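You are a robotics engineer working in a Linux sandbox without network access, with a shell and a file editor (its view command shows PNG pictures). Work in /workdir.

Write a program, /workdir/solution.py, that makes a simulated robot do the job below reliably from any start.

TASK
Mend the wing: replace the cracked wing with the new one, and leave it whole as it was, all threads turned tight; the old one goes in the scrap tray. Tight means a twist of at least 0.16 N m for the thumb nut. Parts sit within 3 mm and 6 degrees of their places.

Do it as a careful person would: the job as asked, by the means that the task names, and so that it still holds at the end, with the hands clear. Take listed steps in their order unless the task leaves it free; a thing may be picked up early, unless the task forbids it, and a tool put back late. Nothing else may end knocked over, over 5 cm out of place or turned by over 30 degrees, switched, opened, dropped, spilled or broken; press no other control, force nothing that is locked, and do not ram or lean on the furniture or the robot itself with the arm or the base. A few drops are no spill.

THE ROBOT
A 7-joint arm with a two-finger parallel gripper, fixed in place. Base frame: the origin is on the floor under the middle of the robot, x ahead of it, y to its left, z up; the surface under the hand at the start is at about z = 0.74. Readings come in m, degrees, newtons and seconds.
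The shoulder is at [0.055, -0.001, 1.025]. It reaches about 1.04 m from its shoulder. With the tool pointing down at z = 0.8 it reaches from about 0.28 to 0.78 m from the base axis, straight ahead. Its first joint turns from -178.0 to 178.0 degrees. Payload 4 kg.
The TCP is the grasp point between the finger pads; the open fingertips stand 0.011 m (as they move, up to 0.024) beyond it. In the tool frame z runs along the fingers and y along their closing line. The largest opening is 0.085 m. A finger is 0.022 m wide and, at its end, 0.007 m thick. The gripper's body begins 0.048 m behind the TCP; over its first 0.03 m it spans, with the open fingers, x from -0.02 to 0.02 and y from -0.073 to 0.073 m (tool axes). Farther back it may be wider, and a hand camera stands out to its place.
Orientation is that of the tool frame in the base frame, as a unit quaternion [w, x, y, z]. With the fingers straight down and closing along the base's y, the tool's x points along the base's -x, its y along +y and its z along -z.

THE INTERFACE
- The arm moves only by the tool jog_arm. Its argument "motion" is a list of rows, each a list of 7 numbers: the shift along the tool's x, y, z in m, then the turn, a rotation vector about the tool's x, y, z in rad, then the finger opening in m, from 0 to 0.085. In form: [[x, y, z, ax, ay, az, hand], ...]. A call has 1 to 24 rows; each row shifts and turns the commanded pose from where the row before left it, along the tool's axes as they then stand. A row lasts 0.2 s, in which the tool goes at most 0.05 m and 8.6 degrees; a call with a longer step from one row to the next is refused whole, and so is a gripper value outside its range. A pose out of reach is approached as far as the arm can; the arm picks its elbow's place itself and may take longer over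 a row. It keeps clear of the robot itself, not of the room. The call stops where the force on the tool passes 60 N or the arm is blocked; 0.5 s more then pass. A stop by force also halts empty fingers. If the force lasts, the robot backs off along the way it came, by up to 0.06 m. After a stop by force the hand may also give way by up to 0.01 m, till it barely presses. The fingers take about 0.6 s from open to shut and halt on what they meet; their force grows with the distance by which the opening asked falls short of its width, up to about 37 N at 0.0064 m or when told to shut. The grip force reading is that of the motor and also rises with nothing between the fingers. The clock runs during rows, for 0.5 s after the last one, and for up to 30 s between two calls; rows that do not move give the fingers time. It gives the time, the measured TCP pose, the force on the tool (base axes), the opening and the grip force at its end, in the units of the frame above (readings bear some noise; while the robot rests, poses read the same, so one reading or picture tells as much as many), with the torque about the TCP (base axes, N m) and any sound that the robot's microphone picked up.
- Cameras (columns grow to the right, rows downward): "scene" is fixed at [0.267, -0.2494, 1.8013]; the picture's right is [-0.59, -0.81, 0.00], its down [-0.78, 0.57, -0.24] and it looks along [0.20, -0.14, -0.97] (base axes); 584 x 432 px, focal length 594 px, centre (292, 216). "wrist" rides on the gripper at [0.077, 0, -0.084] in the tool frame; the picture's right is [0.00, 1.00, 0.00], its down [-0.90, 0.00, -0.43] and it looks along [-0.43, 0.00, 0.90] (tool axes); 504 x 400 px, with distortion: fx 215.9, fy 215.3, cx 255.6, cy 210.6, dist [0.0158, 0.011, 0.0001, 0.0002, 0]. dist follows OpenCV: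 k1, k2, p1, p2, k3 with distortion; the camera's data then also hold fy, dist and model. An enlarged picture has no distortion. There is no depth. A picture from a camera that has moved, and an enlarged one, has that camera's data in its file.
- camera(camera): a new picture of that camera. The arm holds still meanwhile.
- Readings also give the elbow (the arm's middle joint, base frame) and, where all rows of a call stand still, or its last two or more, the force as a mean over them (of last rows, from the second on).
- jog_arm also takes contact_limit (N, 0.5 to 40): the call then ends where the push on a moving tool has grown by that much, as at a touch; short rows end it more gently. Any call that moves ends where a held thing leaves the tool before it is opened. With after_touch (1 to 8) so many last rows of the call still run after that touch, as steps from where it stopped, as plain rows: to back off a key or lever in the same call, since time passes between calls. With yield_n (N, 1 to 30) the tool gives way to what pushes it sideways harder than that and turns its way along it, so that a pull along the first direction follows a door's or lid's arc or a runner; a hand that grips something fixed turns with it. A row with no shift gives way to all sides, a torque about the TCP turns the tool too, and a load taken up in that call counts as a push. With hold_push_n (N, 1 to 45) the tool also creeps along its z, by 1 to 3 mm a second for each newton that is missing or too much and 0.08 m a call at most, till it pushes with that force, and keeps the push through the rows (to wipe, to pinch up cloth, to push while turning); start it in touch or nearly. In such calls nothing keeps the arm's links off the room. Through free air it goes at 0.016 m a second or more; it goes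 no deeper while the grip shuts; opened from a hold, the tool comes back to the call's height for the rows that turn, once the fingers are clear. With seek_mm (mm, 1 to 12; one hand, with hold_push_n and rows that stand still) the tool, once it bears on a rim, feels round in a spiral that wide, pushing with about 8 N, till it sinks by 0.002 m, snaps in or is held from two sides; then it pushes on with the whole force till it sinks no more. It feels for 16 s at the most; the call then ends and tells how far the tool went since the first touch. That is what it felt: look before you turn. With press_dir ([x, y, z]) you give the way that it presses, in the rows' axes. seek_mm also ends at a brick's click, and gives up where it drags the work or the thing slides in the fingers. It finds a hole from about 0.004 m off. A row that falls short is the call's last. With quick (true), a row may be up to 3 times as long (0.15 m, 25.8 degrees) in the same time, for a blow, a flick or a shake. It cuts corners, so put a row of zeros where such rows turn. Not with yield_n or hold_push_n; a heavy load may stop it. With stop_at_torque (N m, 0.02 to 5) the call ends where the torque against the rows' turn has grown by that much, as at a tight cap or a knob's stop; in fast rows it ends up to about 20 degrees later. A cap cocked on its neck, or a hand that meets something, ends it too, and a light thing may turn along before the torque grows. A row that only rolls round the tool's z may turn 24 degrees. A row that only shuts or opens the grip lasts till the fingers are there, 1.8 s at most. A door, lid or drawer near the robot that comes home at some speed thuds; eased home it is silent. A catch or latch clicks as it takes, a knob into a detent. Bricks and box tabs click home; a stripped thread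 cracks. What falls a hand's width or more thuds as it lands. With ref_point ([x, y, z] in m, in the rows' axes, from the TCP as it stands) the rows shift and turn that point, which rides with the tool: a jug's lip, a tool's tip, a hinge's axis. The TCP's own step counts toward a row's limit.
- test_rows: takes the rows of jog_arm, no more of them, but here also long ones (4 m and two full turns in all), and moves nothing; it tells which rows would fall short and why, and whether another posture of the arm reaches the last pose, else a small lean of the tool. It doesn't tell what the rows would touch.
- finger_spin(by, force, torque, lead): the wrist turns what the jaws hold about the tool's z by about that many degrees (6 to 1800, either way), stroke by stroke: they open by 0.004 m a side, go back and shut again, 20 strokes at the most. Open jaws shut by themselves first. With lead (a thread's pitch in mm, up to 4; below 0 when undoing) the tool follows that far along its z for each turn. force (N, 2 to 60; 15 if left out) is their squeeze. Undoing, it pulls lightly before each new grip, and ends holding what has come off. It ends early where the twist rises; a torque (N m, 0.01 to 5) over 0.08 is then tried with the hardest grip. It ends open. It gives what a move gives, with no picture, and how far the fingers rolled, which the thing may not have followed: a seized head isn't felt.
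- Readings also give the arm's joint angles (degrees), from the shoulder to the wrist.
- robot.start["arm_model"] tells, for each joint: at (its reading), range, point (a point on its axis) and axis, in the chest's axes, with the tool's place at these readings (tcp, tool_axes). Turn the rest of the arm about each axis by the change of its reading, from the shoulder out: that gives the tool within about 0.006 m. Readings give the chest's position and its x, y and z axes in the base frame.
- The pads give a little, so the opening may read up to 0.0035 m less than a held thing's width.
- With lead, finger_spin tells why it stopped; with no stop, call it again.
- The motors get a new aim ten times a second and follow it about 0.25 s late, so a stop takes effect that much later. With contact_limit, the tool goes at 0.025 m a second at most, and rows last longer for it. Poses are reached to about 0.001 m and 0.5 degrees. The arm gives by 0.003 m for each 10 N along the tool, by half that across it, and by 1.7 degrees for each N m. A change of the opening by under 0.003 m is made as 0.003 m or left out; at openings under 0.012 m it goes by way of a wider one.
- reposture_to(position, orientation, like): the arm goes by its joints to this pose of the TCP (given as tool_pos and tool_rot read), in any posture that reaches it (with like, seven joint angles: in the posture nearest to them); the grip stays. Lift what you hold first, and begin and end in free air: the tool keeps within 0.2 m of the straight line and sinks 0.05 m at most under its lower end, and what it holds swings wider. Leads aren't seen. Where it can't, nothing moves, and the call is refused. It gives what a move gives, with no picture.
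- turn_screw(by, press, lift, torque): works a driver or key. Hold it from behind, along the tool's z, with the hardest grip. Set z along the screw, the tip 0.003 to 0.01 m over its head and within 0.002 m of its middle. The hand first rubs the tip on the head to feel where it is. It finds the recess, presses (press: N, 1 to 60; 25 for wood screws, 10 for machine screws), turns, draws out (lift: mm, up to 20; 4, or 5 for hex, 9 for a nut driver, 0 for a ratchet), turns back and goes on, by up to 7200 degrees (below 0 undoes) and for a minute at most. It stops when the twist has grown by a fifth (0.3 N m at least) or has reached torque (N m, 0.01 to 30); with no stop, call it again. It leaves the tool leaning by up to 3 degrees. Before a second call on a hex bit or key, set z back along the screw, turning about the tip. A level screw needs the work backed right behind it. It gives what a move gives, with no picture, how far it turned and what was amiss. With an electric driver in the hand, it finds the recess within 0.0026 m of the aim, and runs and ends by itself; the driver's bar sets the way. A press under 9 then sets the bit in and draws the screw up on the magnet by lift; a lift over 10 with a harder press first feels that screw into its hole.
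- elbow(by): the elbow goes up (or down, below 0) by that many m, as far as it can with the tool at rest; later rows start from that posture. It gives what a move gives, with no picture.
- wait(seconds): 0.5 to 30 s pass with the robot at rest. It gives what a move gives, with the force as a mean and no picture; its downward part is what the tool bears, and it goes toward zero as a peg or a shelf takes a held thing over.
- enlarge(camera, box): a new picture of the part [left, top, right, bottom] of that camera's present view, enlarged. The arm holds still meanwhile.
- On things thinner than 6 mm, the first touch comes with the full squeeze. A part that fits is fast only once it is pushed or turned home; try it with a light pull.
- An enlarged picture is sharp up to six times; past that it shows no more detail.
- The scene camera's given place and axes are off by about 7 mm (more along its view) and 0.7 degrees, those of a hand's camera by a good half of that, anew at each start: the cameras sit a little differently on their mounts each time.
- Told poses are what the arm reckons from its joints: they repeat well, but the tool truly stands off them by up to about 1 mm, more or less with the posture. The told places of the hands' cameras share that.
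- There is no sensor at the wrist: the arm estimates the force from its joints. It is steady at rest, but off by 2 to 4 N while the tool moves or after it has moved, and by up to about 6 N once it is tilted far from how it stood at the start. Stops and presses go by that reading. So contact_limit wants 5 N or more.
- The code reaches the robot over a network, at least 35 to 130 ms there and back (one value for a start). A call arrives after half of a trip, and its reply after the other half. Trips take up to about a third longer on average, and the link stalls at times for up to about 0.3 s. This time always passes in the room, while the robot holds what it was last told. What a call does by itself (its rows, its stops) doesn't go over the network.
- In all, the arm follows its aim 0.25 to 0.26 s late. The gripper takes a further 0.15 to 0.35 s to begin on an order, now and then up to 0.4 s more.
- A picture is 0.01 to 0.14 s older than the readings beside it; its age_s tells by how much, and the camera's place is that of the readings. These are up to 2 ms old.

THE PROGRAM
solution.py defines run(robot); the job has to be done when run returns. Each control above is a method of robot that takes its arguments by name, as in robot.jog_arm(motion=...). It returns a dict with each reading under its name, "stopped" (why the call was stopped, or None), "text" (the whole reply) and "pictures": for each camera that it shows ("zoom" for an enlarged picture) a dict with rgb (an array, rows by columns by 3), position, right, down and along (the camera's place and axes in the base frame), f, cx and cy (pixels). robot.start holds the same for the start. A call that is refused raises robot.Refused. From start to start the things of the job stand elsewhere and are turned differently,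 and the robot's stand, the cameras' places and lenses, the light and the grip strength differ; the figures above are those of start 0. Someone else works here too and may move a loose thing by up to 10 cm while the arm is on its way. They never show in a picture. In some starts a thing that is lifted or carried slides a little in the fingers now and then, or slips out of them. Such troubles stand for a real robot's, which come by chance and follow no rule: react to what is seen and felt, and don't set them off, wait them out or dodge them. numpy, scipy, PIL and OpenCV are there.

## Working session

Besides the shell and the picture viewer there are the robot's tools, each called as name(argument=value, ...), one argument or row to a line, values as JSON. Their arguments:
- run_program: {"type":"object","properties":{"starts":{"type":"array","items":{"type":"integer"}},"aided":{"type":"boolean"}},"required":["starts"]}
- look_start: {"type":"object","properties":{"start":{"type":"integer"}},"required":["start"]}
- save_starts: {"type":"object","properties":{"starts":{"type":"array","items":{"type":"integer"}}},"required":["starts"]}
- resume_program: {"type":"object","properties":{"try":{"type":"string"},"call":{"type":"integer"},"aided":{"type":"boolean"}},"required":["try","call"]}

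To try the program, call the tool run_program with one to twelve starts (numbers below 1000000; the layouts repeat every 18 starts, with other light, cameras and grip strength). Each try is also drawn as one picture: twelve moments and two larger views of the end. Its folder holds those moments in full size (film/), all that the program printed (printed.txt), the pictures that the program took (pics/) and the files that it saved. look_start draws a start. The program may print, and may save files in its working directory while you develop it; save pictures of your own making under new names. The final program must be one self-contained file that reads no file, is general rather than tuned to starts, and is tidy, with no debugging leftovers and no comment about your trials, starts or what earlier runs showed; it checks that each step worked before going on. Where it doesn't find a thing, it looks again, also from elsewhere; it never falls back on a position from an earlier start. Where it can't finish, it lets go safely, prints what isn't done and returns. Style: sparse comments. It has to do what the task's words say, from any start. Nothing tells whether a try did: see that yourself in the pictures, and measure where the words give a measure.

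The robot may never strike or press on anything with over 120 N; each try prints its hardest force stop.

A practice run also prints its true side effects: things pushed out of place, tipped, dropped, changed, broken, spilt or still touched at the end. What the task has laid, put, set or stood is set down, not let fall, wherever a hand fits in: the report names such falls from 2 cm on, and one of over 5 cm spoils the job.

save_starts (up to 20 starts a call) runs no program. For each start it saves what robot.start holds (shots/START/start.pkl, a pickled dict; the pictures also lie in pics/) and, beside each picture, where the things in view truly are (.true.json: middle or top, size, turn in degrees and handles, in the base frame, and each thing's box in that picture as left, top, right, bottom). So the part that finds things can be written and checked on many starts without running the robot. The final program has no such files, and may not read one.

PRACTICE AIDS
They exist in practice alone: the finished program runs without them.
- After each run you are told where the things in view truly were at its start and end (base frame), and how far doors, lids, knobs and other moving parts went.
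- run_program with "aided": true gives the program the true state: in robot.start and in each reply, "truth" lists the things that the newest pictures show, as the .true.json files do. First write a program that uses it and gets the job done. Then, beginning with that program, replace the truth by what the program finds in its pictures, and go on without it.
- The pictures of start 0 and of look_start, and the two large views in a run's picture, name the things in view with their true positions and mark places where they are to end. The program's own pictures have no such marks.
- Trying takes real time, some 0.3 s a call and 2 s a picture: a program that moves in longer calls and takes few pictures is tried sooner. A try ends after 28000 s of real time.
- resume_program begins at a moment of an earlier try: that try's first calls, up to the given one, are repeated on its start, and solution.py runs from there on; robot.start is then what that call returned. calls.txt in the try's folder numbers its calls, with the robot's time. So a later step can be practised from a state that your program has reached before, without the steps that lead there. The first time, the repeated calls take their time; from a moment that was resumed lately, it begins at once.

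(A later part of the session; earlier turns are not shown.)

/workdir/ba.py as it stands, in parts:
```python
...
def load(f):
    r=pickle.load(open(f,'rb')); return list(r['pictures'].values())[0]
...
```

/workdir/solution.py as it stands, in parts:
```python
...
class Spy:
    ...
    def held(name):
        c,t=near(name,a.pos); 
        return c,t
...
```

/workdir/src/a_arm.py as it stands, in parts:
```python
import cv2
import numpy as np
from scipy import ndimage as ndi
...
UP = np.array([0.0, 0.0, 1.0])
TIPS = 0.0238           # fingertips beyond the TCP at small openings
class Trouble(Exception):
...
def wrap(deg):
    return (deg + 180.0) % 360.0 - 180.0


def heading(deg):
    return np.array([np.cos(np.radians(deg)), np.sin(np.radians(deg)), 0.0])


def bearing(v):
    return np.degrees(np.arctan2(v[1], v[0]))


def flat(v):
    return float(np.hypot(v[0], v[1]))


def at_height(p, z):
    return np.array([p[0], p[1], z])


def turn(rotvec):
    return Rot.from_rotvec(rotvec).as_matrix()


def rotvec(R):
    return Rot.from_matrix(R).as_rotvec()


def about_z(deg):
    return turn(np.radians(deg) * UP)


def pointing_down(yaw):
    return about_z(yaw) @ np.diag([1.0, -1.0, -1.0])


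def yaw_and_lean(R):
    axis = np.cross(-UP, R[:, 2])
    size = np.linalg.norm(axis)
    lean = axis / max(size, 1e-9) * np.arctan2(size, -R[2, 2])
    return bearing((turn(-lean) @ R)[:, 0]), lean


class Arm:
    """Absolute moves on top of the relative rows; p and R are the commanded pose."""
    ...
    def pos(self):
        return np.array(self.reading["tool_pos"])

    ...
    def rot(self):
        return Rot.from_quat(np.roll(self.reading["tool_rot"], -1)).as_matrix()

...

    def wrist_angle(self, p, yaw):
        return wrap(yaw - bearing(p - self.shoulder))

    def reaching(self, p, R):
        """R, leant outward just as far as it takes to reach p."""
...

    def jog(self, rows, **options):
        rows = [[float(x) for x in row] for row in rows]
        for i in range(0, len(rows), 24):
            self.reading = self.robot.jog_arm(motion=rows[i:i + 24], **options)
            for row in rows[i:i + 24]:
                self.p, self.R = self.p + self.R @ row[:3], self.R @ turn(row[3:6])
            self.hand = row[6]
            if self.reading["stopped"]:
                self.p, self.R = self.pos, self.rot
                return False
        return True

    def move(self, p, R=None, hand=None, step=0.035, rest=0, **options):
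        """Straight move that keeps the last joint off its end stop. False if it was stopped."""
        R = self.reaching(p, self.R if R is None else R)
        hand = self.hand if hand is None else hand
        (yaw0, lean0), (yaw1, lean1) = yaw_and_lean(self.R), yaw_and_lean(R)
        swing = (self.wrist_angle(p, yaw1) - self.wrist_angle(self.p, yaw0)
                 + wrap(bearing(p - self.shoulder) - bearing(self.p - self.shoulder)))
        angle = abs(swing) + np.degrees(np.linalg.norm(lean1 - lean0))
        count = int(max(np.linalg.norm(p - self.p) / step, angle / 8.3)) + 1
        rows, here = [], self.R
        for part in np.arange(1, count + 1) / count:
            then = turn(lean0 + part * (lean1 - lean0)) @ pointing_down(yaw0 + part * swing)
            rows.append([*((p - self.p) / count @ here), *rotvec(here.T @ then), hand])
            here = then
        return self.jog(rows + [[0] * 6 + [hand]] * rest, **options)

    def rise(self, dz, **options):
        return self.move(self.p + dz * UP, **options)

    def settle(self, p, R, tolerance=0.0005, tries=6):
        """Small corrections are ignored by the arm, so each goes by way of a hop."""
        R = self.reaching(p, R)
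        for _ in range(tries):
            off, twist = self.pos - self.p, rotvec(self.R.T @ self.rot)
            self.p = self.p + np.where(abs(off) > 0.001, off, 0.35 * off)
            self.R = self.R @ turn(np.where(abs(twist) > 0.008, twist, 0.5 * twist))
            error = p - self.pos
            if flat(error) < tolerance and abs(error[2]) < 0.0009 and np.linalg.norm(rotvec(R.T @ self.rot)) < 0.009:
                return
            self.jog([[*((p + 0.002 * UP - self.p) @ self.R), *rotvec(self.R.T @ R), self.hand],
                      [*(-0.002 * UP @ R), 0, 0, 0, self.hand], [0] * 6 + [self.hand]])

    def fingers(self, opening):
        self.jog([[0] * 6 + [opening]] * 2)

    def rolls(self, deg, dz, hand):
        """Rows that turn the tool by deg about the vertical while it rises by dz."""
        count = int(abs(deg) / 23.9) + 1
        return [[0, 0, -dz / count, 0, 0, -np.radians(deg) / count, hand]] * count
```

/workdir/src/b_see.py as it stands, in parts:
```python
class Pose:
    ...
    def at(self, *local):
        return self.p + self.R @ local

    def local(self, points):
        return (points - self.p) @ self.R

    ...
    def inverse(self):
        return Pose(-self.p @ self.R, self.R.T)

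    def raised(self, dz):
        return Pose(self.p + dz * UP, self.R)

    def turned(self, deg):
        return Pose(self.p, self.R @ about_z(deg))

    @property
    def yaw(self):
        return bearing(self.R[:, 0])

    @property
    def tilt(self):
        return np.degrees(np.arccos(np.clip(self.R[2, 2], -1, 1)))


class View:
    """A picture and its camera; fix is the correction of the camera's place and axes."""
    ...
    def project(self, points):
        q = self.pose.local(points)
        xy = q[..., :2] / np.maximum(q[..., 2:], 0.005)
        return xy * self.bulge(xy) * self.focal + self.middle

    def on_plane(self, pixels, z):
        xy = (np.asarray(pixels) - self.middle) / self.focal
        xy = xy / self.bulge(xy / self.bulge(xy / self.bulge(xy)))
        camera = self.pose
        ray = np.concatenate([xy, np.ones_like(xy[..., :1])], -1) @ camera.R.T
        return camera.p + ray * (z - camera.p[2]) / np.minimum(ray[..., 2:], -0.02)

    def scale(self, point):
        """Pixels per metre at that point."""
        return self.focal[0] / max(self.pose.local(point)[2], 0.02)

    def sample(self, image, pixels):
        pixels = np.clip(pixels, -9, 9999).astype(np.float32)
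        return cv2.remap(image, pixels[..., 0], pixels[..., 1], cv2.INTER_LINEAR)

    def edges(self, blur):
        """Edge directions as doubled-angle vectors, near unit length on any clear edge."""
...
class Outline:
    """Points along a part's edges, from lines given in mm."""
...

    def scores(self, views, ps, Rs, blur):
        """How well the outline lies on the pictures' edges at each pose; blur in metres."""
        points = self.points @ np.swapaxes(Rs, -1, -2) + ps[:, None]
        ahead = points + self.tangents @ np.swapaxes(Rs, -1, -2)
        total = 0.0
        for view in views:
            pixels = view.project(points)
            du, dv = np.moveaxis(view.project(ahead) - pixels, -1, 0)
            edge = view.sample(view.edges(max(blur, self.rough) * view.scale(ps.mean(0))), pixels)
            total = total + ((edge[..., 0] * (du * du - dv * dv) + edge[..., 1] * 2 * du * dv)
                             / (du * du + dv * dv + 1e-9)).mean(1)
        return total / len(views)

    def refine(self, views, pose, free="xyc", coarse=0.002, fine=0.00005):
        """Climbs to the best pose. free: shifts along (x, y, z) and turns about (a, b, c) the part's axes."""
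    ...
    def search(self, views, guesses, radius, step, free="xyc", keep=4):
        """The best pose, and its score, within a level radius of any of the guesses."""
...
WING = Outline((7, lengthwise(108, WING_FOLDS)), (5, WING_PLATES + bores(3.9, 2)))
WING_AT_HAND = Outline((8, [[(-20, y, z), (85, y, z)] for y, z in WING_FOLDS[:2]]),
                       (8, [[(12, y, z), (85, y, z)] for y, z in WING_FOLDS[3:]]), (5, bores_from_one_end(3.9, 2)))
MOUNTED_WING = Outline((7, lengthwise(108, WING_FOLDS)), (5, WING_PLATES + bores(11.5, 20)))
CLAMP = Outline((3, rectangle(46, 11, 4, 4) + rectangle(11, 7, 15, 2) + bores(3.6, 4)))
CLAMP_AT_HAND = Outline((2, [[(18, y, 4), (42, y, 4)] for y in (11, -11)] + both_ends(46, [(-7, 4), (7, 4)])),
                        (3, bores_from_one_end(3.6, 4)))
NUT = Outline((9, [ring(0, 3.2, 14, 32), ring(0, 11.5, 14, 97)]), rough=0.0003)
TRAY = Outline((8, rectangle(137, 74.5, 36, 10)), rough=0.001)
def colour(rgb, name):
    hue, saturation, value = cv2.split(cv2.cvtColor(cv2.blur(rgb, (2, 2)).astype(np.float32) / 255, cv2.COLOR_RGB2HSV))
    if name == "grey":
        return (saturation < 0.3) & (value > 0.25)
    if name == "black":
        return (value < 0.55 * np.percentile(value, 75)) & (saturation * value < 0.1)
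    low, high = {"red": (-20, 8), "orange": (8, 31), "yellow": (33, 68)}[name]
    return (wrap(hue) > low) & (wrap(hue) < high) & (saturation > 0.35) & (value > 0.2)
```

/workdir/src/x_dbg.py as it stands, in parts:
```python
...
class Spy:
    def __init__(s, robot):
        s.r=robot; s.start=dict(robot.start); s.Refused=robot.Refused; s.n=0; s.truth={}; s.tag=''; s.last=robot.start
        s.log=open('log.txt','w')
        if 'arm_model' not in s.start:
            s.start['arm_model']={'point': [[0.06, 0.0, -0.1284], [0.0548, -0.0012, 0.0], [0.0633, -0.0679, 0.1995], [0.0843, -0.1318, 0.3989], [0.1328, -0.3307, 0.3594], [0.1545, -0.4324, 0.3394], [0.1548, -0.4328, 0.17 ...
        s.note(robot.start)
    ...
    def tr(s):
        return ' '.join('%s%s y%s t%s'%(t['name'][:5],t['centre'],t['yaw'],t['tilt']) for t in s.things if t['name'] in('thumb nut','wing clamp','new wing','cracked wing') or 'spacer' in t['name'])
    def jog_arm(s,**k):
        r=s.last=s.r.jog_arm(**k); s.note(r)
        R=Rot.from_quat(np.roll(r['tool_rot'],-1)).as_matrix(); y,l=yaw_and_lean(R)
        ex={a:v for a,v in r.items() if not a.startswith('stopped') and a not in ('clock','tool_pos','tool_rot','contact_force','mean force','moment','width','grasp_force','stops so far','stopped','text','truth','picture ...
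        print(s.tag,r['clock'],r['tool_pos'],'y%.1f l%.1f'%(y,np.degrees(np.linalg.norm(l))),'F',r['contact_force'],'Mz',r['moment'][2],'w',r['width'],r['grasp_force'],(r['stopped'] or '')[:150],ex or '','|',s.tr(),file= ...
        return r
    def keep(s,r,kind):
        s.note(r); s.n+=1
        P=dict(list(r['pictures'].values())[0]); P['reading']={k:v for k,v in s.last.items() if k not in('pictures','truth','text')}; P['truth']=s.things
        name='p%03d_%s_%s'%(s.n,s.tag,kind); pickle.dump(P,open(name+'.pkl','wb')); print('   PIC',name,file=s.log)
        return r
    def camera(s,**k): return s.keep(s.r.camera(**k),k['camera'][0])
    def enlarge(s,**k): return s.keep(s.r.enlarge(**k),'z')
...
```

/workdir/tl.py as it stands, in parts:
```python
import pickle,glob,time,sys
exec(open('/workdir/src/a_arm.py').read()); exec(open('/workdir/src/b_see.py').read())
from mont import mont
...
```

```bash
cd /workdir && python3 - <<'E'
s=open('src/b_see.py').read()
s=s.replace('''    def scores(self, views''','''    def mirrored(self):
        other = copy.copy(self)
        other.points, other.tangents = self.points * (-1, 1, 1), self.tangents * (-1, 1, 1)
        return other

    def scores(self, views''')
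s=s.replace('''    if name == "grey":
        return (saturation < 0.3) & (value > 0.25)
''','''    if name == "beige":
        warmth = cv2.blur(saturation * np.cos(np.radians(hue - 45)), (5, 5))
        return (abs(warmth - np.median(warmth[value > 0.3]) - 0.2) < 0.12) & (value > 0.25) & (saturation < 0.35)
''')
s+='''

def patches(view, tint, z, area):
    """Middles of the patches of that colour and about that area, as if at height z; likeliest first."""
    mask = cv2.morphologyEx(colour(view.rgb, tint).astype(np.uint8), cv2.MORPH_OPEN, np.ones((3, 3)))
    found = []
    for contour in cv2.findContours(mask, cv2.RETR_EXTERNAL, cv2.CHAIN_APPROX_SIMPLE)[0]:
        shape = view.on_plane(contour[:, 0], z)[:, :2].astype(np.float32)
        ratio = cv2.contourArea(shape) / area
        if 0.2 < ratio < 4:
            found.append((abs(np.log(ratio)), at_height(cv2.minAreaRect(shape)[0], z)))
    return [middle for _, middle in sorted(found, key=lambda patch: patch[0])]


class Eye:
    """The wrist camera. All its views share one correction, which calibration fills in."""

    def __init__(self, robot, arm):
        self.robot, self.arm, self.fix = robot, arm, np.zeros(6)
        self.in_tool = View(robot.start["pictures"]["wrist"], fix=self.fix)
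        self.in_tool.told_place = (self.in_tool.told_place - arm.pos) @ arm.rot
        self.in_tool.told_axes = arm.rot.T @ self.in_tool.told_axes

    def view(self, picture):
        view = View(picture, fix=self.fix)
        view.told_place = self.arm.pos + view.told_axes @ (self.in_tool.told_place @ self.in_tool.told_axes)
        return view

    def whole(self):
        return self.view(self.robot.camera(camera="wrist")["pictures"]["wrist"])

    def zoom(self, points, margin):
        points = Pose(self.arm.pos, self.arm.rot).local(np.atleast_2d(points))
        size = np.array(self.in_tool.rgb.shape[1::-1])
        around = np.vstack([points + margin * axis for axis in np.vstack([np.eye(3), -np.eye(3)])])
        pixels = np.clip(self.in_tool.project(around), 0, size)
        half = size / 2 * np.clip((np.ptp(pixels, axis=0) / size).max(), 1 / 6, 0.99)
        middle = np.clip((pixels.min(0) + pixels.max(0)) / 2, half, size - half)
        box = [int(round(x)) for x in (*(middle - half), *(middle + half))]
        return self.view(self.robot.enlarge(camera="wrist", box=box)["pictures"]["zoom"])
'''
open('src/b_see.py','w').write(s)
s=open('src/a_arm.py').read()
s=s.replace("import cv2\n","import copy\n\nimport cv2\n")
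s=s.replace('''        R = self.reaching(p, R)
        for _ in range(tries):
            off, twist''','''        R = self.reaching(p, R)
        for _ in range(tries):
            if self.push > 10:
                return False
            off, twist''')
s=s.replace('''< 0.009:
                return
            self.jog([[*((p + 0.002 * UP - self.p) @ self.R), *rotvec(self.R.T @ R), self.hand],
                      [*(-0.002 * UP @ R), 0, 0, 0, self.hand], [0] * 6 + [self.hand]])
''','''< 0.009:
                break
            self.jog(self.rows(p + 0.002 * UP, R, self.hand, 0.01)
                     + [[*(-0.002 * UP @ R), 0, 0, 0, self.hand], [0] * 6 + [self.hand]])
        return np.linalg.norm(p - self.pos) < 0.0025
''')
a=s.index("    def move("); b=s.index("    def rise(")
s=s[:a]+'''    def rows(self, p, R, hand, step):
        """Rows of a straight move that keeps the last joint off its end stop."""
        (yaw0, lean0), (yaw1, lean1) = yaw_and_lean(self.R), yaw_and_lean(R)
        swing = (self.wrist_angle(p, yaw1) - self.wrist_angle(self.p, yaw0)
                 + wrap(bearing(p - self.shoulder) - bearing(self.p - self.shoulder)))
        angle = abs(swing) + np.degrees(np.linalg.norm(lean1 - lean0))
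        count = int(max(np.linalg.norm(p - self.p) / step, angle / 8.3)) + 1
        rows, here = [], self.R
        for share in np.arange(1, count + 1) / count:
            then = turn(lean0 + share * (lean1 - lean0)) @ pointing_down(yaw0 + share * swing)
            rows.append([*((p - self.p) / count @ here), *rotvec(here.T @ then), hand])
            here = then
        return rows

    def move(self, p, R=None, hand=None, step=0.035, rest=0, **options):
        R = self.reaching(p, self.R if R is None else R)
        hand = self.hand if hand is None else hand
        return self.jog(self.rows(p, R, hand, step) + [[0] * 6 + [hand]] * rest, **options)

'''+s[b:]
s=s.replace('''    def wrist_angle(''','''    @property
    def push(self):
        return np.linalg.norm(self.reading["contact_force"])

    def wrist_angle(''')
s=s.replace('''    def jog(self, rows, **options):
''','''    def jog(self, rows, **options):
        """False if the rows were stopped."""
''')
open('src/a_arm.py','w').write(s)
E
cat > src/c_job.py <<'E'


# Heights over the table
WING_SEAT, CLAMP_SEAT, NUT_SEAT, NUT_LOOSE, STUD_TOP, TRAY_FLOOR = 0.070, 0.072, 0.0762, 0.0825, 0.088, 0.004
TRAVEL = 0.15

STUDS = (0.032, -0.032)
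PITCH = 0.001
SWING = 30              # degrees each way at which the fingers still clear the clamp's knob
TIGHT = 0.16
TOUCH = 6


class Lost(Trouble):
    """A part is not where, or not held as, it was thought to be."""


class Part:
    """Frame: the middle of the underside, x lengthwise, y to the rear. hold is where the fingertips go."""
    squeeze = 0.0

    def __init__(self, name, tint, pose=None):
        self.name, self.tint, self.pose = name, tint, pose


class Nut(Part):
    outline, at_hand, play = NUT, NUT, "xyz"
    size, grain, yaws = (0.024, 0.024, 0.014), 0.001, [0]
    hold, width, opening, squeeze = (0, 0, 0.0018), 0.0235, 0.031, 0.012


class Clamp(Part):
    outline, at_hand, play = CLAMP, CLAMP_AT_HAND, "xyzbc"
    size, grain, yaws = (0.092, 0.022, 0.016), 0.002, range(0, 180, 5)
    hold, width, opening = (0, 0, 0.0056), 0.014, 0.026


class Wing(Part):
    outline, at_hand, play = WING, WING_AT_HAND, "xyzabc"
    size, grain, yaws = (0.221, 0.086, 0.038), 0.004, range(0, 360, 4)
    hold, width, opening = (0, 0.0394, 0.0165), 0.0025, 0.016


class Tray(Part):
    outline = TRAY
    size, grain, yaws = (0.275, 0.15, 0.036), 0.005, range(0, 180, 4)


class Job:
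    def __init__(self, robot):
        self.robot = robot
        self.arm = Arm(robot)
        self.eye = Eye(robot, self.arm)
        self.table = 0.74
        self.mount = self.work_yaw = None
        self.held = self.grasp = None
        self.nuts = [Nut("first nut", "yellow"), Nut("second nut", "yellow")]
        self.clamp = Clamp("clamp", "black")
        self.old_wing, self.new_wing = Wing("cracked wing", "beige"), Wing("new wing", "orange")
        self.tray = Tray("scrap tray", "red")

    # Getting about

    @property
    def tool(self):
        return Pose(self.arm.pos, self.arm.rot)

    def go(self, p, R=None, **options):
        arrived = self.arm.move(p, R, **options)
        self.check_held()
        if not arrived:
            raise Lost("the arm was stopped on its way")

    def travel(self, p, R, hand=None):
        """Up to a height that clears the work, then over; ends at p or above it."""
        level = self.table + TRAVEL
        if self.arm.p[2] < level - 0.003:
            self.go(at_height(self.arm.p, level))
        self.go(at_height(p, max(level, p[2])), R, hand=hand, rest=2)

    def camera_to(self, place, yaw, lean):
        R = pointing_down(yaw) @ turn([0, np.radians(lean), 0])
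        self.travel(place - R @ self.eye.in_tool.pose.p, R)

    def survey(self, x=0.0, y=-0.2):
        self.camera_to(self.mount.at(x, y, 0.49), self.mount.yaw + 90, 32)
        return self.eye.whole()

    # Finding things

    def spot_mount(self, view):
        """The grey wing with its two nuts, which tells it from the leaflet's orange ones."""
        orange, fits = colour(view.rgb, "orange").astype(np.float32), []
        for nut in patches(view, "yellow", self.table + STUD_TOP, 0.00045)[:12]:
            guesses = [Pose(at_height(nut, self.table + WING_SEAT) - x * heading(yaw), about_z(yaw))
                       for yaw in Wing.yaws for x in STUDS]
            pose, score = MOUNTED_WING.search([view], guesses, 0.004, 0.004, keep=2)
            floor = view.project(np.array([[pose.at(x, -0.02, 0) for x in (-0.05, 0, 0.05)]]))
            if score > 0.25 and view.sample(orange, floor).mean() < 0.5:
                fits.append((score, pose))
        return max(fits, key=lambda fit: fit[0])[1] if fits else None

    def find_mount(self):
        scene = View(self.robot.start["pictures"]["scene"])
        seen = self.spot_mount(scene)
        ahead = bearing((seen.p if seen else scene.on_plane(scene.middle, self.table)) - self.arm.shoulder)
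        for aside, out in ((0, 0.42), (25, 0.48), (-25, 0.48), (-60, 0.42), (0, 0.34), (60, 0.42)):
            place = at_height(self.arm.shoulder + out * heading(ahead + aside), self.table + 0.49)
            self.camera_to(place, ahead + aside, 32)
            wing = self.spot_mount(self.eye.whole())
            if wing:
                view = self.eye.zoom(wing.p, 0.13)
                wing, score = MOUNTED_WING.search([view], [wing, wing.turned(180)], 0.004, 0.002)
                if score > 0.2:
                    self.mount = wing.raised(-WING_SEAT)
                    self.work_yaw = min((wing.yaw, wing.yaw + 180), key=lambda y: abs(self.arm.wrist_angle(wing.p, y)))
                    return
        raise Trouble("the mounted wing was not found")

    def calibrate(self):
        """Looks at the nuts from several sides and solves for the mount's place and the camera's error together."""
        views, side = [], np.sign(wrap(self.work_yaw - self.mount.yaw - 90))
        for yaw, lean, ahead, y, height in ((-90, 0, 0.03, 0.0, 0.15), (-90, 20, -0.02, -0.08, 0.17),
                                            (-125, 0, 0.05, 0.0, 0.2), (-20, 32, 0.0, -0.08, 0.19),
                                            (125, 10, 0.02, -0.04, 0.24), (90, 25, -0.03, 0.0, 0.17),
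                                            (90, 0, 0.03, -0.08, 0.15), (90, -18, 0.075, 0.01, 0.125)):
            yaw = self.mount.yaw + 90 + side * yaw
            self.camera_to(self.mount.at(0, y, STUD_TOP + height) + ahead * heading(yaw), yaw, lean)
            views.append(self.eye.zoom([self.mount.at(x, 0, STUD_TOP) for x in STUDS], 0.03))
        first = self.mount

        def misses(state):
            self.mount, self.eye.fix[:] = Pose(first.p + state[:3], first.R @ turn(state[3] * UP)), state[4:]
            off = [(view.project(self.mount.at(*top)) - pixel) / view.scale(self.mount.at(*top)) / 0.0001
                   for view, top, pixel in sightings]
            return np.concatenate(off + [state[4:7] / 0.005, state[7:] / 0.01])

        state, height = np.zeros(10), Nut.size[2]
        for radius in (0.024, 0.003):
            fits = [(view, x, *NUT.search([view], [self.seat_of(NUT_SEAT, x)], radius, 0.001, "xy"))
                    for view in views for x in STUDS]
            sightings = [(view, (x, 0, NUT_SEAT + height), view.project(nut.at(0, 0, height)))
                         for view, x, nut, score in fits if score > 0.2]
            state = least_squares(misses, state, x_scale=0.001, loss="soft_l1").x
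            error = np.median(abs(misses(state)))
        if len(sightings) < 10 or error > 3:
            raise Trouble("the nuts could not be measured")
        self.table = self.mount.p[2]
        self.old_wing.pose, self.clamp.pose = self.seat_of(WING_SEAT), self.seat_of(CLAMP_SEAT)
        for nut, x in zip(self.nuts, STUDS):
            nut.pose = self.seat_of(NUT_SEAT, x)

    def seat_of(self, height, x=0.0):
        return Pose(self.mount.at(x, 0, height), self.mount.R)

    def sightings(self, part, view):
        places = patches(view, part.tint, self.table + part.size[2] / 2, part.size[0] * part.size[1])
        others = [view.on_plane(view.project(nut.pose.at(0, 0, 0.007)), self.table + 0.007)
                  for nut in self.nuts if part in self.nuts and nut is not part]
        return [p for p in places if self.mount.local(p)[1] < 0.17 and 0.2 < flat(p - self.arm.shoulder) < 0.85
                and all(flat(p - other) > 0.012 for other in others)]

    def leads(self, part):
        """Places worth a close look: where the part last was, then what the surveys turn up."""
        if part.pose:
            yield part.pose.p
        for x, y in ((0, -0.2), (-0.2, -0.15), (0.2, -0.15), (0, -0.3)):
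            yield from self.sightings(part, self.survey(x, y))[:3]

    def close_views(self, part, place):
        height = 0.23 + 0.45 * part.size[0]
        x, y, _ = self.mount.local(place)
        self.camera_to(self.mount.at(x, min(y - 0.15 * height, 0.0), height), self.work_yaw, 8)
        near = [p for p in self.sightings(part, self.eye.whole()) if flat(p - place) < 0.02 + 0.3 * part.size[0]]
        place = near[0] if near else place
        views = [self.eye.zoom(place, 0.03 + 0.55 * part.size[0])]
        self.camera_to(self.mount.at(x, y + (0.3 if y < -0.12 else -0.55) * height, height), self.work_yaw, 8)
        return views + [self.eye.zoom(place, 0.03 + 0.55 * part.size[0])], place

    def locate(self, part):
        for place in self.leads(part):
            views, place = self.close_views(part, place)
            for heights in ([0.0], np.arange(3 * part.grain, 0.09, 3 * part.grain)):
                guesses = [Pose(at_height(place, self.table + z), about_z(yaw)) for z in heights for yaw in part.yaws]
                pose, score = part.outline.search(views, guesses, 0.015 + 4 * part.grain, part.grain, "xyzc")
                tilted, better = part.outline.refine(views, pose, "xyzabc", part.grain)
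                if tilted.tilt > 4 and better > score + 0.03:
                    pose, score = tilted, better
                elif abs(pose.p[2] - self.table) < 0.0015:
                    pose, score = part.outline.refine(views, Pose(at_height(pose.p, self.table), pose.R), coarse=0.0005)
                if score > 0.25:
                    part.pose = pose
                    return
        raise Trouble(f"the {part.name} was not found")

    def at_hand(self, part, guesses, radius, free):
        """Fits the part, at or in the fingers, to a new picture."""
        guess = guesses[0]
        outline = part.at_hand if guess.R[:, 0] @ self.arm.rot[:, 0] > 0 else part.at_hand.mirrored()
        view = self.eye.zoom(guess.p + np.clip(outline.points, -0.04, 0.04) @ guess.R.T, 0.012)
        return outline.search([view], guesses, radius, 0.001, free, keep=2)

    # Handling parts

    def check_held(self):
        if self.held and self.arm.width < max(0.0012, self.held.width - 0.005):
            part, self.held = self.held, None
            part.pose = self.tool.then(self.grasp)
            raise Lost(f"the {part.name} slipped out of the fingers")

    def measure_grasp(self, free=None):
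        """Parts may slide in the fingers, so their place in the hand is measured anew."""
        guesses = [self.tool.then(self.grasp).raised(dz) for dz in np.arange(-0.011, 0.005, 0.001)]
        pose, score = self.at_hand(self.held, guesses, 0.0 if free else 0.002, free or self.held.play)
        if score > 0.15:
            self.grasp = self.tool.inverse().then(pose)

    def grip_pose(self, part, yaw):
        return part.pose.then(Pose(part.hold + TIPS * UP, pointing_down(yaw)))

    def grip_yaw(self, part, goal):
        """The tool's turn on the part that suits the wrist both here and at the goal."""
        if isinstance(part, Nut):
            return self.work_yaw - part.pose.yaw

        def cost(yaw):
            here = self.arm.wrist_angle(part.pose.at(*part.hold), part.pose.yaw + yaw)
            there = self.arm.wrist_angle(goal.p, goal.yaw + yaw if isinstance(part, Wing) else self.work_yaw)
            return abs(here - there) + 1000 * (abs(here) > 155)
        return min((0, 180), key=cost)

    def pick(self, part, goal):
        arm, yaw = self.arm, self.grip_yaw(part, goal)
        above = self.grip_pose(part, yaw).then(Pose(-0.02 * UP, np.eye(3)))
        self.travel(above.p, above.R, part.opening)
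        self.go(above.p, above.R, step=0.02, rest=2)
        pose, score = self.at_hand(part, [part.pose], 0.006, "xy" if isinstance(part, Nut) else "xyc")
        if score < 0.18:
            raise Lost(f"the {part.name} is not where it was")
        part.pose = pose
        grip = self.grip_pose(part, yaw)
        if not any(arm.move(grip.p, grip.R, step=0.004, rest=1, contact_limit=TOUCH + 1) for _ in range(2)) \
                and np.linalg.norm(arm.pos - grip.p) > 0.004:
            raise Lost(f"the fingers met something at the {part.name}")
        arm.settle(grip.p, grip.R, 0.0007, 3)
        arm.fingers(part.squeeze)
        if abs(arm.width - part.width) > min(0.003, 0.6 * part.width):
            raise Lost(f"the {part.name} was not gripped")
        self.held, self.grasp = part, self.tool.inverse().then(pose)
        clear = arm.p + (0.022 if pose.p[2] > self.table + 0.02 else 0.006) * UP
        for _ in range(3):
            lifted = arm.move(clear, step=0.003, contact_limit=TOUCH + 2)
            self.check_held()
            if lifted:
                return
        raise Lost(f"the {part.name} does not lift")

    def tool_for(self, target):
        """The tool's pose, leant if need be, that puts the held part at target."""
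        R = level = target.R @ self.grasp.R.T
        for _ in range(3):
            R = self.arm.reaching(target.p - R @ self.grasp.p, level)
        return target.p - R @ self.grasp.p, R

    def nearest_turn(self, target, yaw):
        """target, turned as the held part's symmetry allows so that the tool comes nearest to yaw."""
        change = wrap(yaw - bearing((target.R @ self.grasp.R.T)[:, 0]))
        if isinstance(self.held, Nut):
            return target.turned(change)
        return target.turned(180) if isinstance(self.held, Clamp) and abs(change) > 90 else target

    def lower(self, z):
        """Lowers the held part until it bears on something; returns how far above z it stopped."""
        for _ in range(2):
            gap = self.tool.then(self.grasp).p[2] - z
            self.arm.rise(-gap - 0.002, step=0.002, rest=1, contact_limit=TOUCH)
            self.check_held()
            if self.tool.then(self.grasp).p[2] - z > 0.002:
                self.measure_grasp("z")
            gap = self.tool.then(self.grasp).p[2] - z
            if gap < 0.002:
                break
        return gap

    def release(self):
        part, self.held = self.held, None
        part.pose = self.tool.then(self.grasp)
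        self.arm.fingers(part.opening)
        self.arm.rise(0.025, step=0.01)

    def set_down(self, target, clearance):
        target = self.nearest_turn(target, self.work_yaw)
        self.travel(*self.tool_for(target))
        self.go(*self.tool_for(target.raised(clearance)), step=0.025)
        if self.lower(target.p[2]) > 0.012:
            raise Lost(f"something is in the way of the {self.held.name}")
        self.release()

    def over_studs(self, target, yaw):
        """Brings the held part down over the studs to target; it stays in the fingers."""
        target = self.nearest_turn(target, yaw)
        above = target.raised(self.table + STUD_TOP + 0.004 - target.p[2])
        self.travel(*self.tool_for(above))
        self.go(*self.tool_for(above.raised(0.01)), rest=2)
        self.measure_grasp()
        for x, y in ((0, 0), (0, 0), (1, 0), (-1, 0), (0, 1), (0, -1), (2, 0), (-2, 0)):
            aim = above.then(Pose((0.0012 * x, 0.0012 * y, 0), np.eye(3)))
            self.go(*self.tool_for(aim), step=0.005, rest=2)
            self.measure_grasp()
            self.arm.settle(*self.tool_for(aim), 0.0004)
            gap = self.lower(target.p[2])
            if gap < 0.0025:
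                return
            self.go(self.arm.p + (above.p[2] - target.p[2] - gap) * UP, step=0.003)
        raise Lost(f"the {self.held.name} does not go over the stud")

    # Parking

    def clutter(self, view, points):
        """Which of these points on the table show anything but bare table."""
        pixels = view.project(points)
        tinted = sum(colour(view.rgb, tint) for tint in ("red", "orange", "yellow"))
        busy = (tinted > 0) | (np.linalg.norm(view.edges(1.5), axis=2) > 0.3)
        return view.sample((~busy).astype(np.float32), pixels) < 0.5

    def free_spot(self, part):
        view = self.survey()
        x, y = np.mgrid[-0.36:0.36:0.004, -0.42:0.0:0.004]
        points = self.mount.p + np.dstack([x, y, 0 * x]) @ self.mount.R.T
        taken = self.clutter(view, points) | ((abs(x) < 0.12) & (y > -0.09))
        taken = ndi.maximum_filter1d(taken, int(part.size[0] / 0.004), axis=0)
        room = np.minimum(ndi.distance_transform_edt(~taken) * 0.004, 0.075)
        reach = np.linalg.norm((points - self.arm.shoulder)[..., :2], axis=2)
        merit = np.where((reach > 0.27) & (reach < 0.66), room - 0.08 * np.hypot(x, y + 0.16), -1)
        best = np.unravel_index(merit.argmax(), merit.shape)
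        if room[best] < 0.03:
            raise Trouble(f"there is no room to put the {part.name} down")
        return Pose(points[best], self.mount.R)

    def park(self, spot):
        part = self.held
        for _ in range(3):
            self.travel(*self.tool_for(self.nearest_turn(spot, self.work_yaw)))
            view = self.eye.whole()
            x, y = np.mgrid[-0.03:0.05:0.004, -0.04:0.04:0.004]
            pixels = view.project(spot.p + np.dstack([x, y, 0 * x]) @ about_z(self.work_yaw).T)
            if view.sample((colour(view.rgb, "red") | colour(view.rgb, "orange")).astype(np.float32), pixels).mean() < 0.03:
                return self.set_down(spot, 0.016)
            spot = self.free_spot(part)
        raise Trouble(f"there is no room to put the {part.name} down")

    # Threads

    def nut_height(self, x):
        """How far the nut on that stud stands above its seat, seen from the hand around it."""
        guesses = [self.seat_of(NUT_SEAT + dz, x) for dz in np.arange(-0.002, 0.013, 0.001)]
        pose, score = self.at_hand(Nut, guesses, 0.0, "z")
        if score < 0.12:
            raise Lost("the nut is not on its stud")
        return pose.p[2] - self.table - NUT_SEAT

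    def around_nut(self, x, height, yaw):
        """Sets the open fingers round the nut, by way of a lift if they are not nearly there."""
        arm = self.arm
        p, R = self.mount.at(x, 0, NUT_SEAT + height + 0.004 + TIPS), pointing_down(self.work_yaw + yaw)
        if arm.hand != Nut.opening:
            arm.fingers(Nut.opening)
        for attempt in range(3):
            if attempt or np.linalg.norm(arm.pos - p) > 0.004 or arm.push > 10:
                if flat(arm.pos - p) > 0.02:
                    self.travel(p, R)
                else:
                    arm.move(at_height(arm.p, p[2] + 0.016), step=0.005)
                arm.move(p + 0.016 * UP, R, rest=1)
                arm.settle(p + 0.016 * UP, R, 0.001)
                arm.move(p, R, step=0.004, rest=1, contact_limit=TOUCH + 1)
                if np.linalg.norm(arm.pos - p) > 0.004:
                    continue
            if arm.settle(p, R, 0.0008, 4):
                return
        raise Lost("the fingers do not get round the nut")

    def spin(self, x, height, way, strokes):
        """way: 1 undoes, -1 does up."""
        dz = way * PITCH * 2 * SWING / 360
        for stroke in range(strokes):
            self.around_nut(x, max(0.0, height + stroke * dz), -way * SWING)
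            self.arm.jog([[0] * 6 + [Nut.squeeze]] + self.arm.rolls(2 * way * SWING, dz, Nut.squeeze)
                         + [[0] * 6 + [Nut.opening]] + self.arm.rolls(-2 * way * SWING, 0, Nut.opening))

    def lifts_off(self, x, height):
        arm = self.arm
        self.around_nut(x, height, -SWING)
        arm.fingers(Nut.squeeze)
        before = arm.pos[2]
        arm.rise(0.003, step=0.002, rest=1)
        free = arm.pos[2] - before > 0.0018 and self.nut_height(x) > height + 0.0015
        arm.rise(-0.003, step=0.002)
        arm.fingers(Nut.opening)
        return free

    def unscrew(self, nut, x):
        self.around_nut(x, 0.0, -SWING)
        height = self.nut_height(x)
        for _ in range(20):
            left = (NUT_LOOSE - NUT_SEAT - height) / PITCH * 360 / (2 * SWING)
            self.spin(x, height, 1, int(np.clip(left + 3, 3, 9)))
            before, height = height, self.nut_height(x)
            nut.pose = self.seat_of(NUT_SEAT + height, x)
            if height > 0.003 and (left < 7 or height - before < 0.0003) and self.lifts_off(x, height):
                return
        raise Trouble(f"the {nut.name} does not come off")

    def twist(self, x, yaw):
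        """Turns the nut on with the hardest grip; returns the twist that it bears at rest."""
        arm = self.arm
        self.around_nut(x, 0.0, yaw)
        arm.fingers(0.0)
        arm.jog(arm.rolls(-12, 0, 0.0) + [[0] * 7] * 2)
        loaded = arm.reading["moment"][2]
        arm.fingers(Nut.opening)
        return loaded - arm.reading["moment"][2]

    def screw_down(self, nut, x):
        height = self.nut_height(x)
        stalls = 0
        while height > 0.0006:
            self.spin(x, height, -1, int(np.clip(height / PITCH * 360 / (2 * SWING), 2, 9)))
            before, height = height, self.nut_height(x)
            stalls += before - height < 0.0002
            if stalls > 3:
                raise Trouble(f"the {nut.name} does not run down its thread")
        nut.pose = self.seat_of(NUT_SEAT, x)
        for _ in range(8):
            self.spin(x, 0.0, -1, 2)
            twists = sorted(self.twist(x, yaw) for yaw in (SWING, SWING - 10, SWING - 20))
            if twists[1] > TIGHT and twists[2] > 1.4 * TIGHT:
                print(f"The {nut.name} bears {twists[2]:.2f} N m.")
                self.arm.rise(0.025, step=0.01)
                return
        raise Trouble(f"the {nut.name} does not come tight")

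    # The steps

    def persist(self, part, step, look=True):
        """Runs a step that moves a part; if the part goes astray, finds it and begins the step again."""
        for _ in range(6):
            try:
                if look:
                    self.locate(part)
                return step()
            except Lost as lost:
                print(f"Trying again: {lost}.")
                self.let_go()
                look = True
        raise Trouble(f"the {part.name} keeps going astray")

    def put_aside(self, part, spot):
        def step():
            if part.pose.p[2] > self.table + 0.002:
                self.pick(part, spot)
                self.park(spot)
        self.persist(part, step, look=False)

    def take_off_nuts(self):
        for nut, x in zip(self.nuts, STUDS):
            spot = self.free_spot(nut)
            self.unscrew(nut, x)
            self.put_aside(nut, spot)

    def take_off_clamp(self):
        self.put_aside(self.clamp, self.free_spot(self.clamp))

    def in_tray(self):
        corners = [self.old_wing.pose.at(x, y, 0) for x in (-0.11, 0.11) for y in (-0.042, 0.044)]
        return (abs(self.tray.pose.local(np.array(corners))) < (0.138, 0.075, 0.01)).all()

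    def scrap_old_wing(self):
        def bed():
            turned = abs(wrap(self.tray.pose.yaw - self.mount.yaw)) > 90
            return self.tray.pose.turned(180 * turned).raised(TRAY_FLOOR)

        def step():
            self.locate(self.tray)
            if self.in_tray():
                return
            self.pick(self.old_wing, bed())
            self.travel(*self.tool_for(bed().then(Pose((0, -0.1, 0), np.eye(3)))))
            guesses = [self.tray.pose.turned(yaw) for yaw in range(-40, 41, 4)]
            pose, score = TRAY.search([self.eye.whole()], guesses, 0.12, Tray.grain)
            if score > 0.25 and flat(pose.p - self.tray.pose.p) > 0.008:
                self.tray.pose = pose
            self.set_down(bed(), 0.045)
            self.locate(self.old_wing)
            self.locate(self.tray)
            if not self.in_tray():
                raise Lost("the cracked wing is not in the tray")
        self.persist(self.old_wing, step, look=False)

    def check_seated(self, part, seat):
        views, _ = self.close_views(part, seat.p)
        part.pose, score = part.outline.refine(views, seat, "xyzabc")
        if score < 0.2 or np.linalg.norm(part.pose.p - seat.p) > 0.0035 or part.pose.tilt > 5:
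            raise Lost(f"the {part.name} does not sit in its place")

    def fit(self, part, seat):
        def step():
            self.pick(part, seat)
            if isinstance(part, Wing):
                x, y, _ = self.mount.local(self.arm.p)
                if y > -0.06:
                    self.travel(self.mount.at(x, -0.08, 0), self.arm.R)
            self.over_studs(seat, self.work_yaw)
            self.release()
            self.check_seated(part, seat)
        self.persist(part, step)

    def fit_wing(self):
        self.fit(self.new_wing, self.seat_of(WING_SEAT))

    def fit_clamp(self):
        self.fit(self.clamp, self.seat_of(CLAMP_SEAT))

    def fit_nuts(self):
        for nut, x in zip(self.nuts, STUDS):
            def step():
                seat = self.seat_of(NUT_LOOSE, x)
                self.pick(nut, seat)
                self.over_studs(seat, self.work_yaw + SWING)
                self.held, nut.pose = None, seat
                self.arm.jog(self.arm.rolls(-2 * SWING, -0.001, Nut.squeeze) + [[0] * 6 + [Nut.opening]]
                             + self.arm.rolls(2 * SWING, 0.002, Nut.opening) + [[0] * 6 + [Nut.opening]])
                self.screw_down(nut, x)
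            self.persist(nut, step)

    def let_go(self):
        """Sets what is held down on whatever is under it, and lifts the hand clear."""
        arm = self.arm
        if self.held:
            if arm.push < TOUCH:
                arm.rise(self.table - self.tool.then(self.grasp).p[2] - 0.002, step=0.004, contact_limit=TOUCH)
            self.release()
        elif arm.hand < arm.width:
            arm.fingers(min(0.085, max(0.016, arm.width + 0.008)))
        arm.move(at_height(arm.p, max(arm.p[2], self.table + TRAVEL)), step=0.015)


def run(robot):
    job = Job(robot)
    steps = [("find the mount", job.find_mount), ("measure the mount", job.calibrate),
             ("take off the nuts", job.take_off_nuts), ("take off the clamp", job.take_off_clamp),
             ("scrap the cracked wing", job.scrap_old_wing), ("fit the new wing", job.fit_wing),
             ("fit the clamp", job.fit_clamp), ("fit and tighten the nuts", job.fit_nuts)]
    for done, (_, step) in enumerate(steps):
        try:
            step()
        except (Trouble, robot.Refused) as trouble:
            print(f"Stopped: {trouble}. Not done: {', '.join(name for name, _ in steps[done:])}.")
            job.let_go()
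            return
    job.survey()
    print("The wing is replaced and both nuts are tight.")
E
cat > src/y_wrap.py <<'E'

_run=run
def _fmt(x):
    if isinstance(x,Pose): return 'P(%s y%.1f t%.1f)'%(np.round(x.p,4).tolist(),x.yaw,x.tilt)
    if isinstance(x,Part): return x.name
    if isinstance(x,np.ndarray): return str(np.round(x,4).tolist()) if x.size<4 else '..'
    if isinstance(x,(float,np.floating)): return '%.4f'%x
    if isinstance(x,tuple): return '('+','.join(map(_fmt,x))+')'
    if isinstance(x,(list,View,type)) or callable(x): return '..'
    return str(x)
def _trace(S):
    def deco(n,f):
        def g(self,*a,**k):
            old=S.tag; S.tag=n; print('> ',n,_fmt(a),file=S.log,flush=True)
            try:
                r=f(self,*a,**k)
                ex=''
                if n in('measure_grasp','pick'): ex=_fmt(self.grasp)+' world '+_fmt(self.tool.then(self.grasp))
                if n in('locate','check_seated'): ex=_fmt(a[0].pose)
                if n in('calibrate','find_mount'): ex=_fmt(self.mount)+' fix '+str(self.eye.fix.round(5).tolist())
                print('< ',n,_fmt(r),ex,'|',S.tr(),file=S.log,flush=True); return r
            except Exception as e:
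                print('! ',n,repr(e),'|',S.tr(),file=S.log,flush=True); raise
            finally:
                S.tag=old
                if n in('calibrate','unscrew','put_aside','scrap_old_wing','fit','screw_down'):
                    pickle.dump(dict(clock=S.last['clock'],fix=self.eye.fix.tolist(),table=float(self.table),work_yaw=float(self.work_yaw),hand=self.arm.hand,
                      poses=[None if p is None else (p.p.tolist(),p.R.tolist()) for p in [self.mount]+[q.pose for q in self.nuts+[self.clamp,self.old_wing,self.new_wing,self.tray]]]),open('state_%04d_%s.pk'%(S.calls,n),'wb'))
        return g
    for n in 'find_mount spot_mount calibrate locate at_hand measure_grasp pick lower set_down over_studs free_spot park nut_height spin lifts_off unscrew twist screw_down put_aside scrap_old_wing check_seated fit let_go survey right roll_over final_check'.split():
        if hasattr(Job,n): setattr(Job,n,deco(n,getattr(Job,n)))
    f=Outline.search
    def g(self,*a,**k):
        t=time.time(); r=f(self,*a,**k)
        if S.tag not in('calibrate','at_hand'): print('   search',len(self.points),_fmt(r),'%.1fs'%(time.time()-t),file=S.log)
        return r
    Outline.search=g
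def run(robot):
    S=Spy(robot); _trace(S); _run(S)
E
sed -i "s/s.n=0; s.truth/s.n=0; s.calls=0; s.truth/; s/r=s.last=s.r.jog_arm(\*\*k); s.note(r)/r=s.last=s.r.jog_arm(**k); s.note(r); s.calls+=1/; s/s.note(r); s.n+=1/s.note(r); s.n+=1; s.calls+=1/" src/x_dbg.py
cat > mk.sh <<'E'
#!/bin/sh
cd /workdir
if [ "$1" = dbg ]; then cat src/a_arm.py src/b_see.py src/c_job.py src/x_dbg.py src/y_wrap.py $2 > solution.py; else cat src/a_arm.py src/b_see.py src/c_job.py > solution.py; fi
python3 -m py_compile solution.py
E
chmod +x mk.sh; cat > /tmp/t1.py <<'E'
def run(robot):
    S=Spy(robot); _trace(S); j=Job(S); j.find_mount(); j.calibrate(); print(_fmt(j.mount),j.eye.fix.round(4))
    for p in (j.new_wing,j.tray): j.locate(p); print(_fmt(p.pose))
    print(j.mount.local(j.free_spot(j.clamp).p).round(3))
E
./mk.sh dbg /tmp/t1.py; python3 - <<'E'
import pickle,json,time
exec(open('/workdir/solution.py').read())
class R: pass
for s in range(18):
    r=R(); r.start=pickle.load(open(f'/workdir/shots/{s}/start.pkl','rb')); j=Job(r)
    t={x['name']:x for x in json.load(open(f'/workdir/shots/{s}/pics/000_scene.true.json'))['things'] if 'centre' in x}['cracked wing']
    t0=time.time(); v=View(r.start['pictures']['scene']); p=j.spot_mount(v); print(s,p and ((p.p-t['centre'])[:2].round(3),round(wrap(p.yaw-t['yaw']),1),MOUNTED_WING.refine([v],p)[1].round(2)),round(time.time()-t0,1))
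E
```

```text
0 (array([0.02 , 0.017]), np.float64(0.3), np.float64(0.67)) 0.6
1 (array([ 0.019, -0.005]), np.float64(0.3), np.float64(0.69)) 0.4
2 (array([0.009, 0.016]), np.float64(0.2), np.float64(0.62)) 0.7
3 (array([ 0.008, -0.009]), np.float64(-0.7), np.float64(0.62)) 0.9
4 (array([0.003, 0.003]), np.float64(-0.2), np.float64(0.63)) 0.7
5 (array([-0.013,  0.004]), np.float64(-0.1), np.float64(0.67)) 0.8
6 (array([-0.012,  0.011]), np.float64(0.1), np.float64(0.58)) 0.4
7 None 0.7
8 (array([ 0.007, -0.004]), np.float64(0.2), np.float64(0.51)) 0.9
9 (array([0.001, 0.014]), np.float64(0.9), np.float64(0.43)) 0.8
10 None 0.5
11 None 0.2
12 None 0.2
13 (array([ 0.009, -0.012]), np.float64(-0.6), np.float64(0.53)) 1.0
14 (array([-0.018,  0.001]), np.float64(0.2), np.float64(0.62)) 0.6
15 None 0.7
16 (array([-0.009,  0.015]), np.float64(-1.1), np.float64(0.65)) 0.7
17 (array([ 0.018, -0.018]), np.float64(-0.1), np.float64(0.63)) 0.7
```

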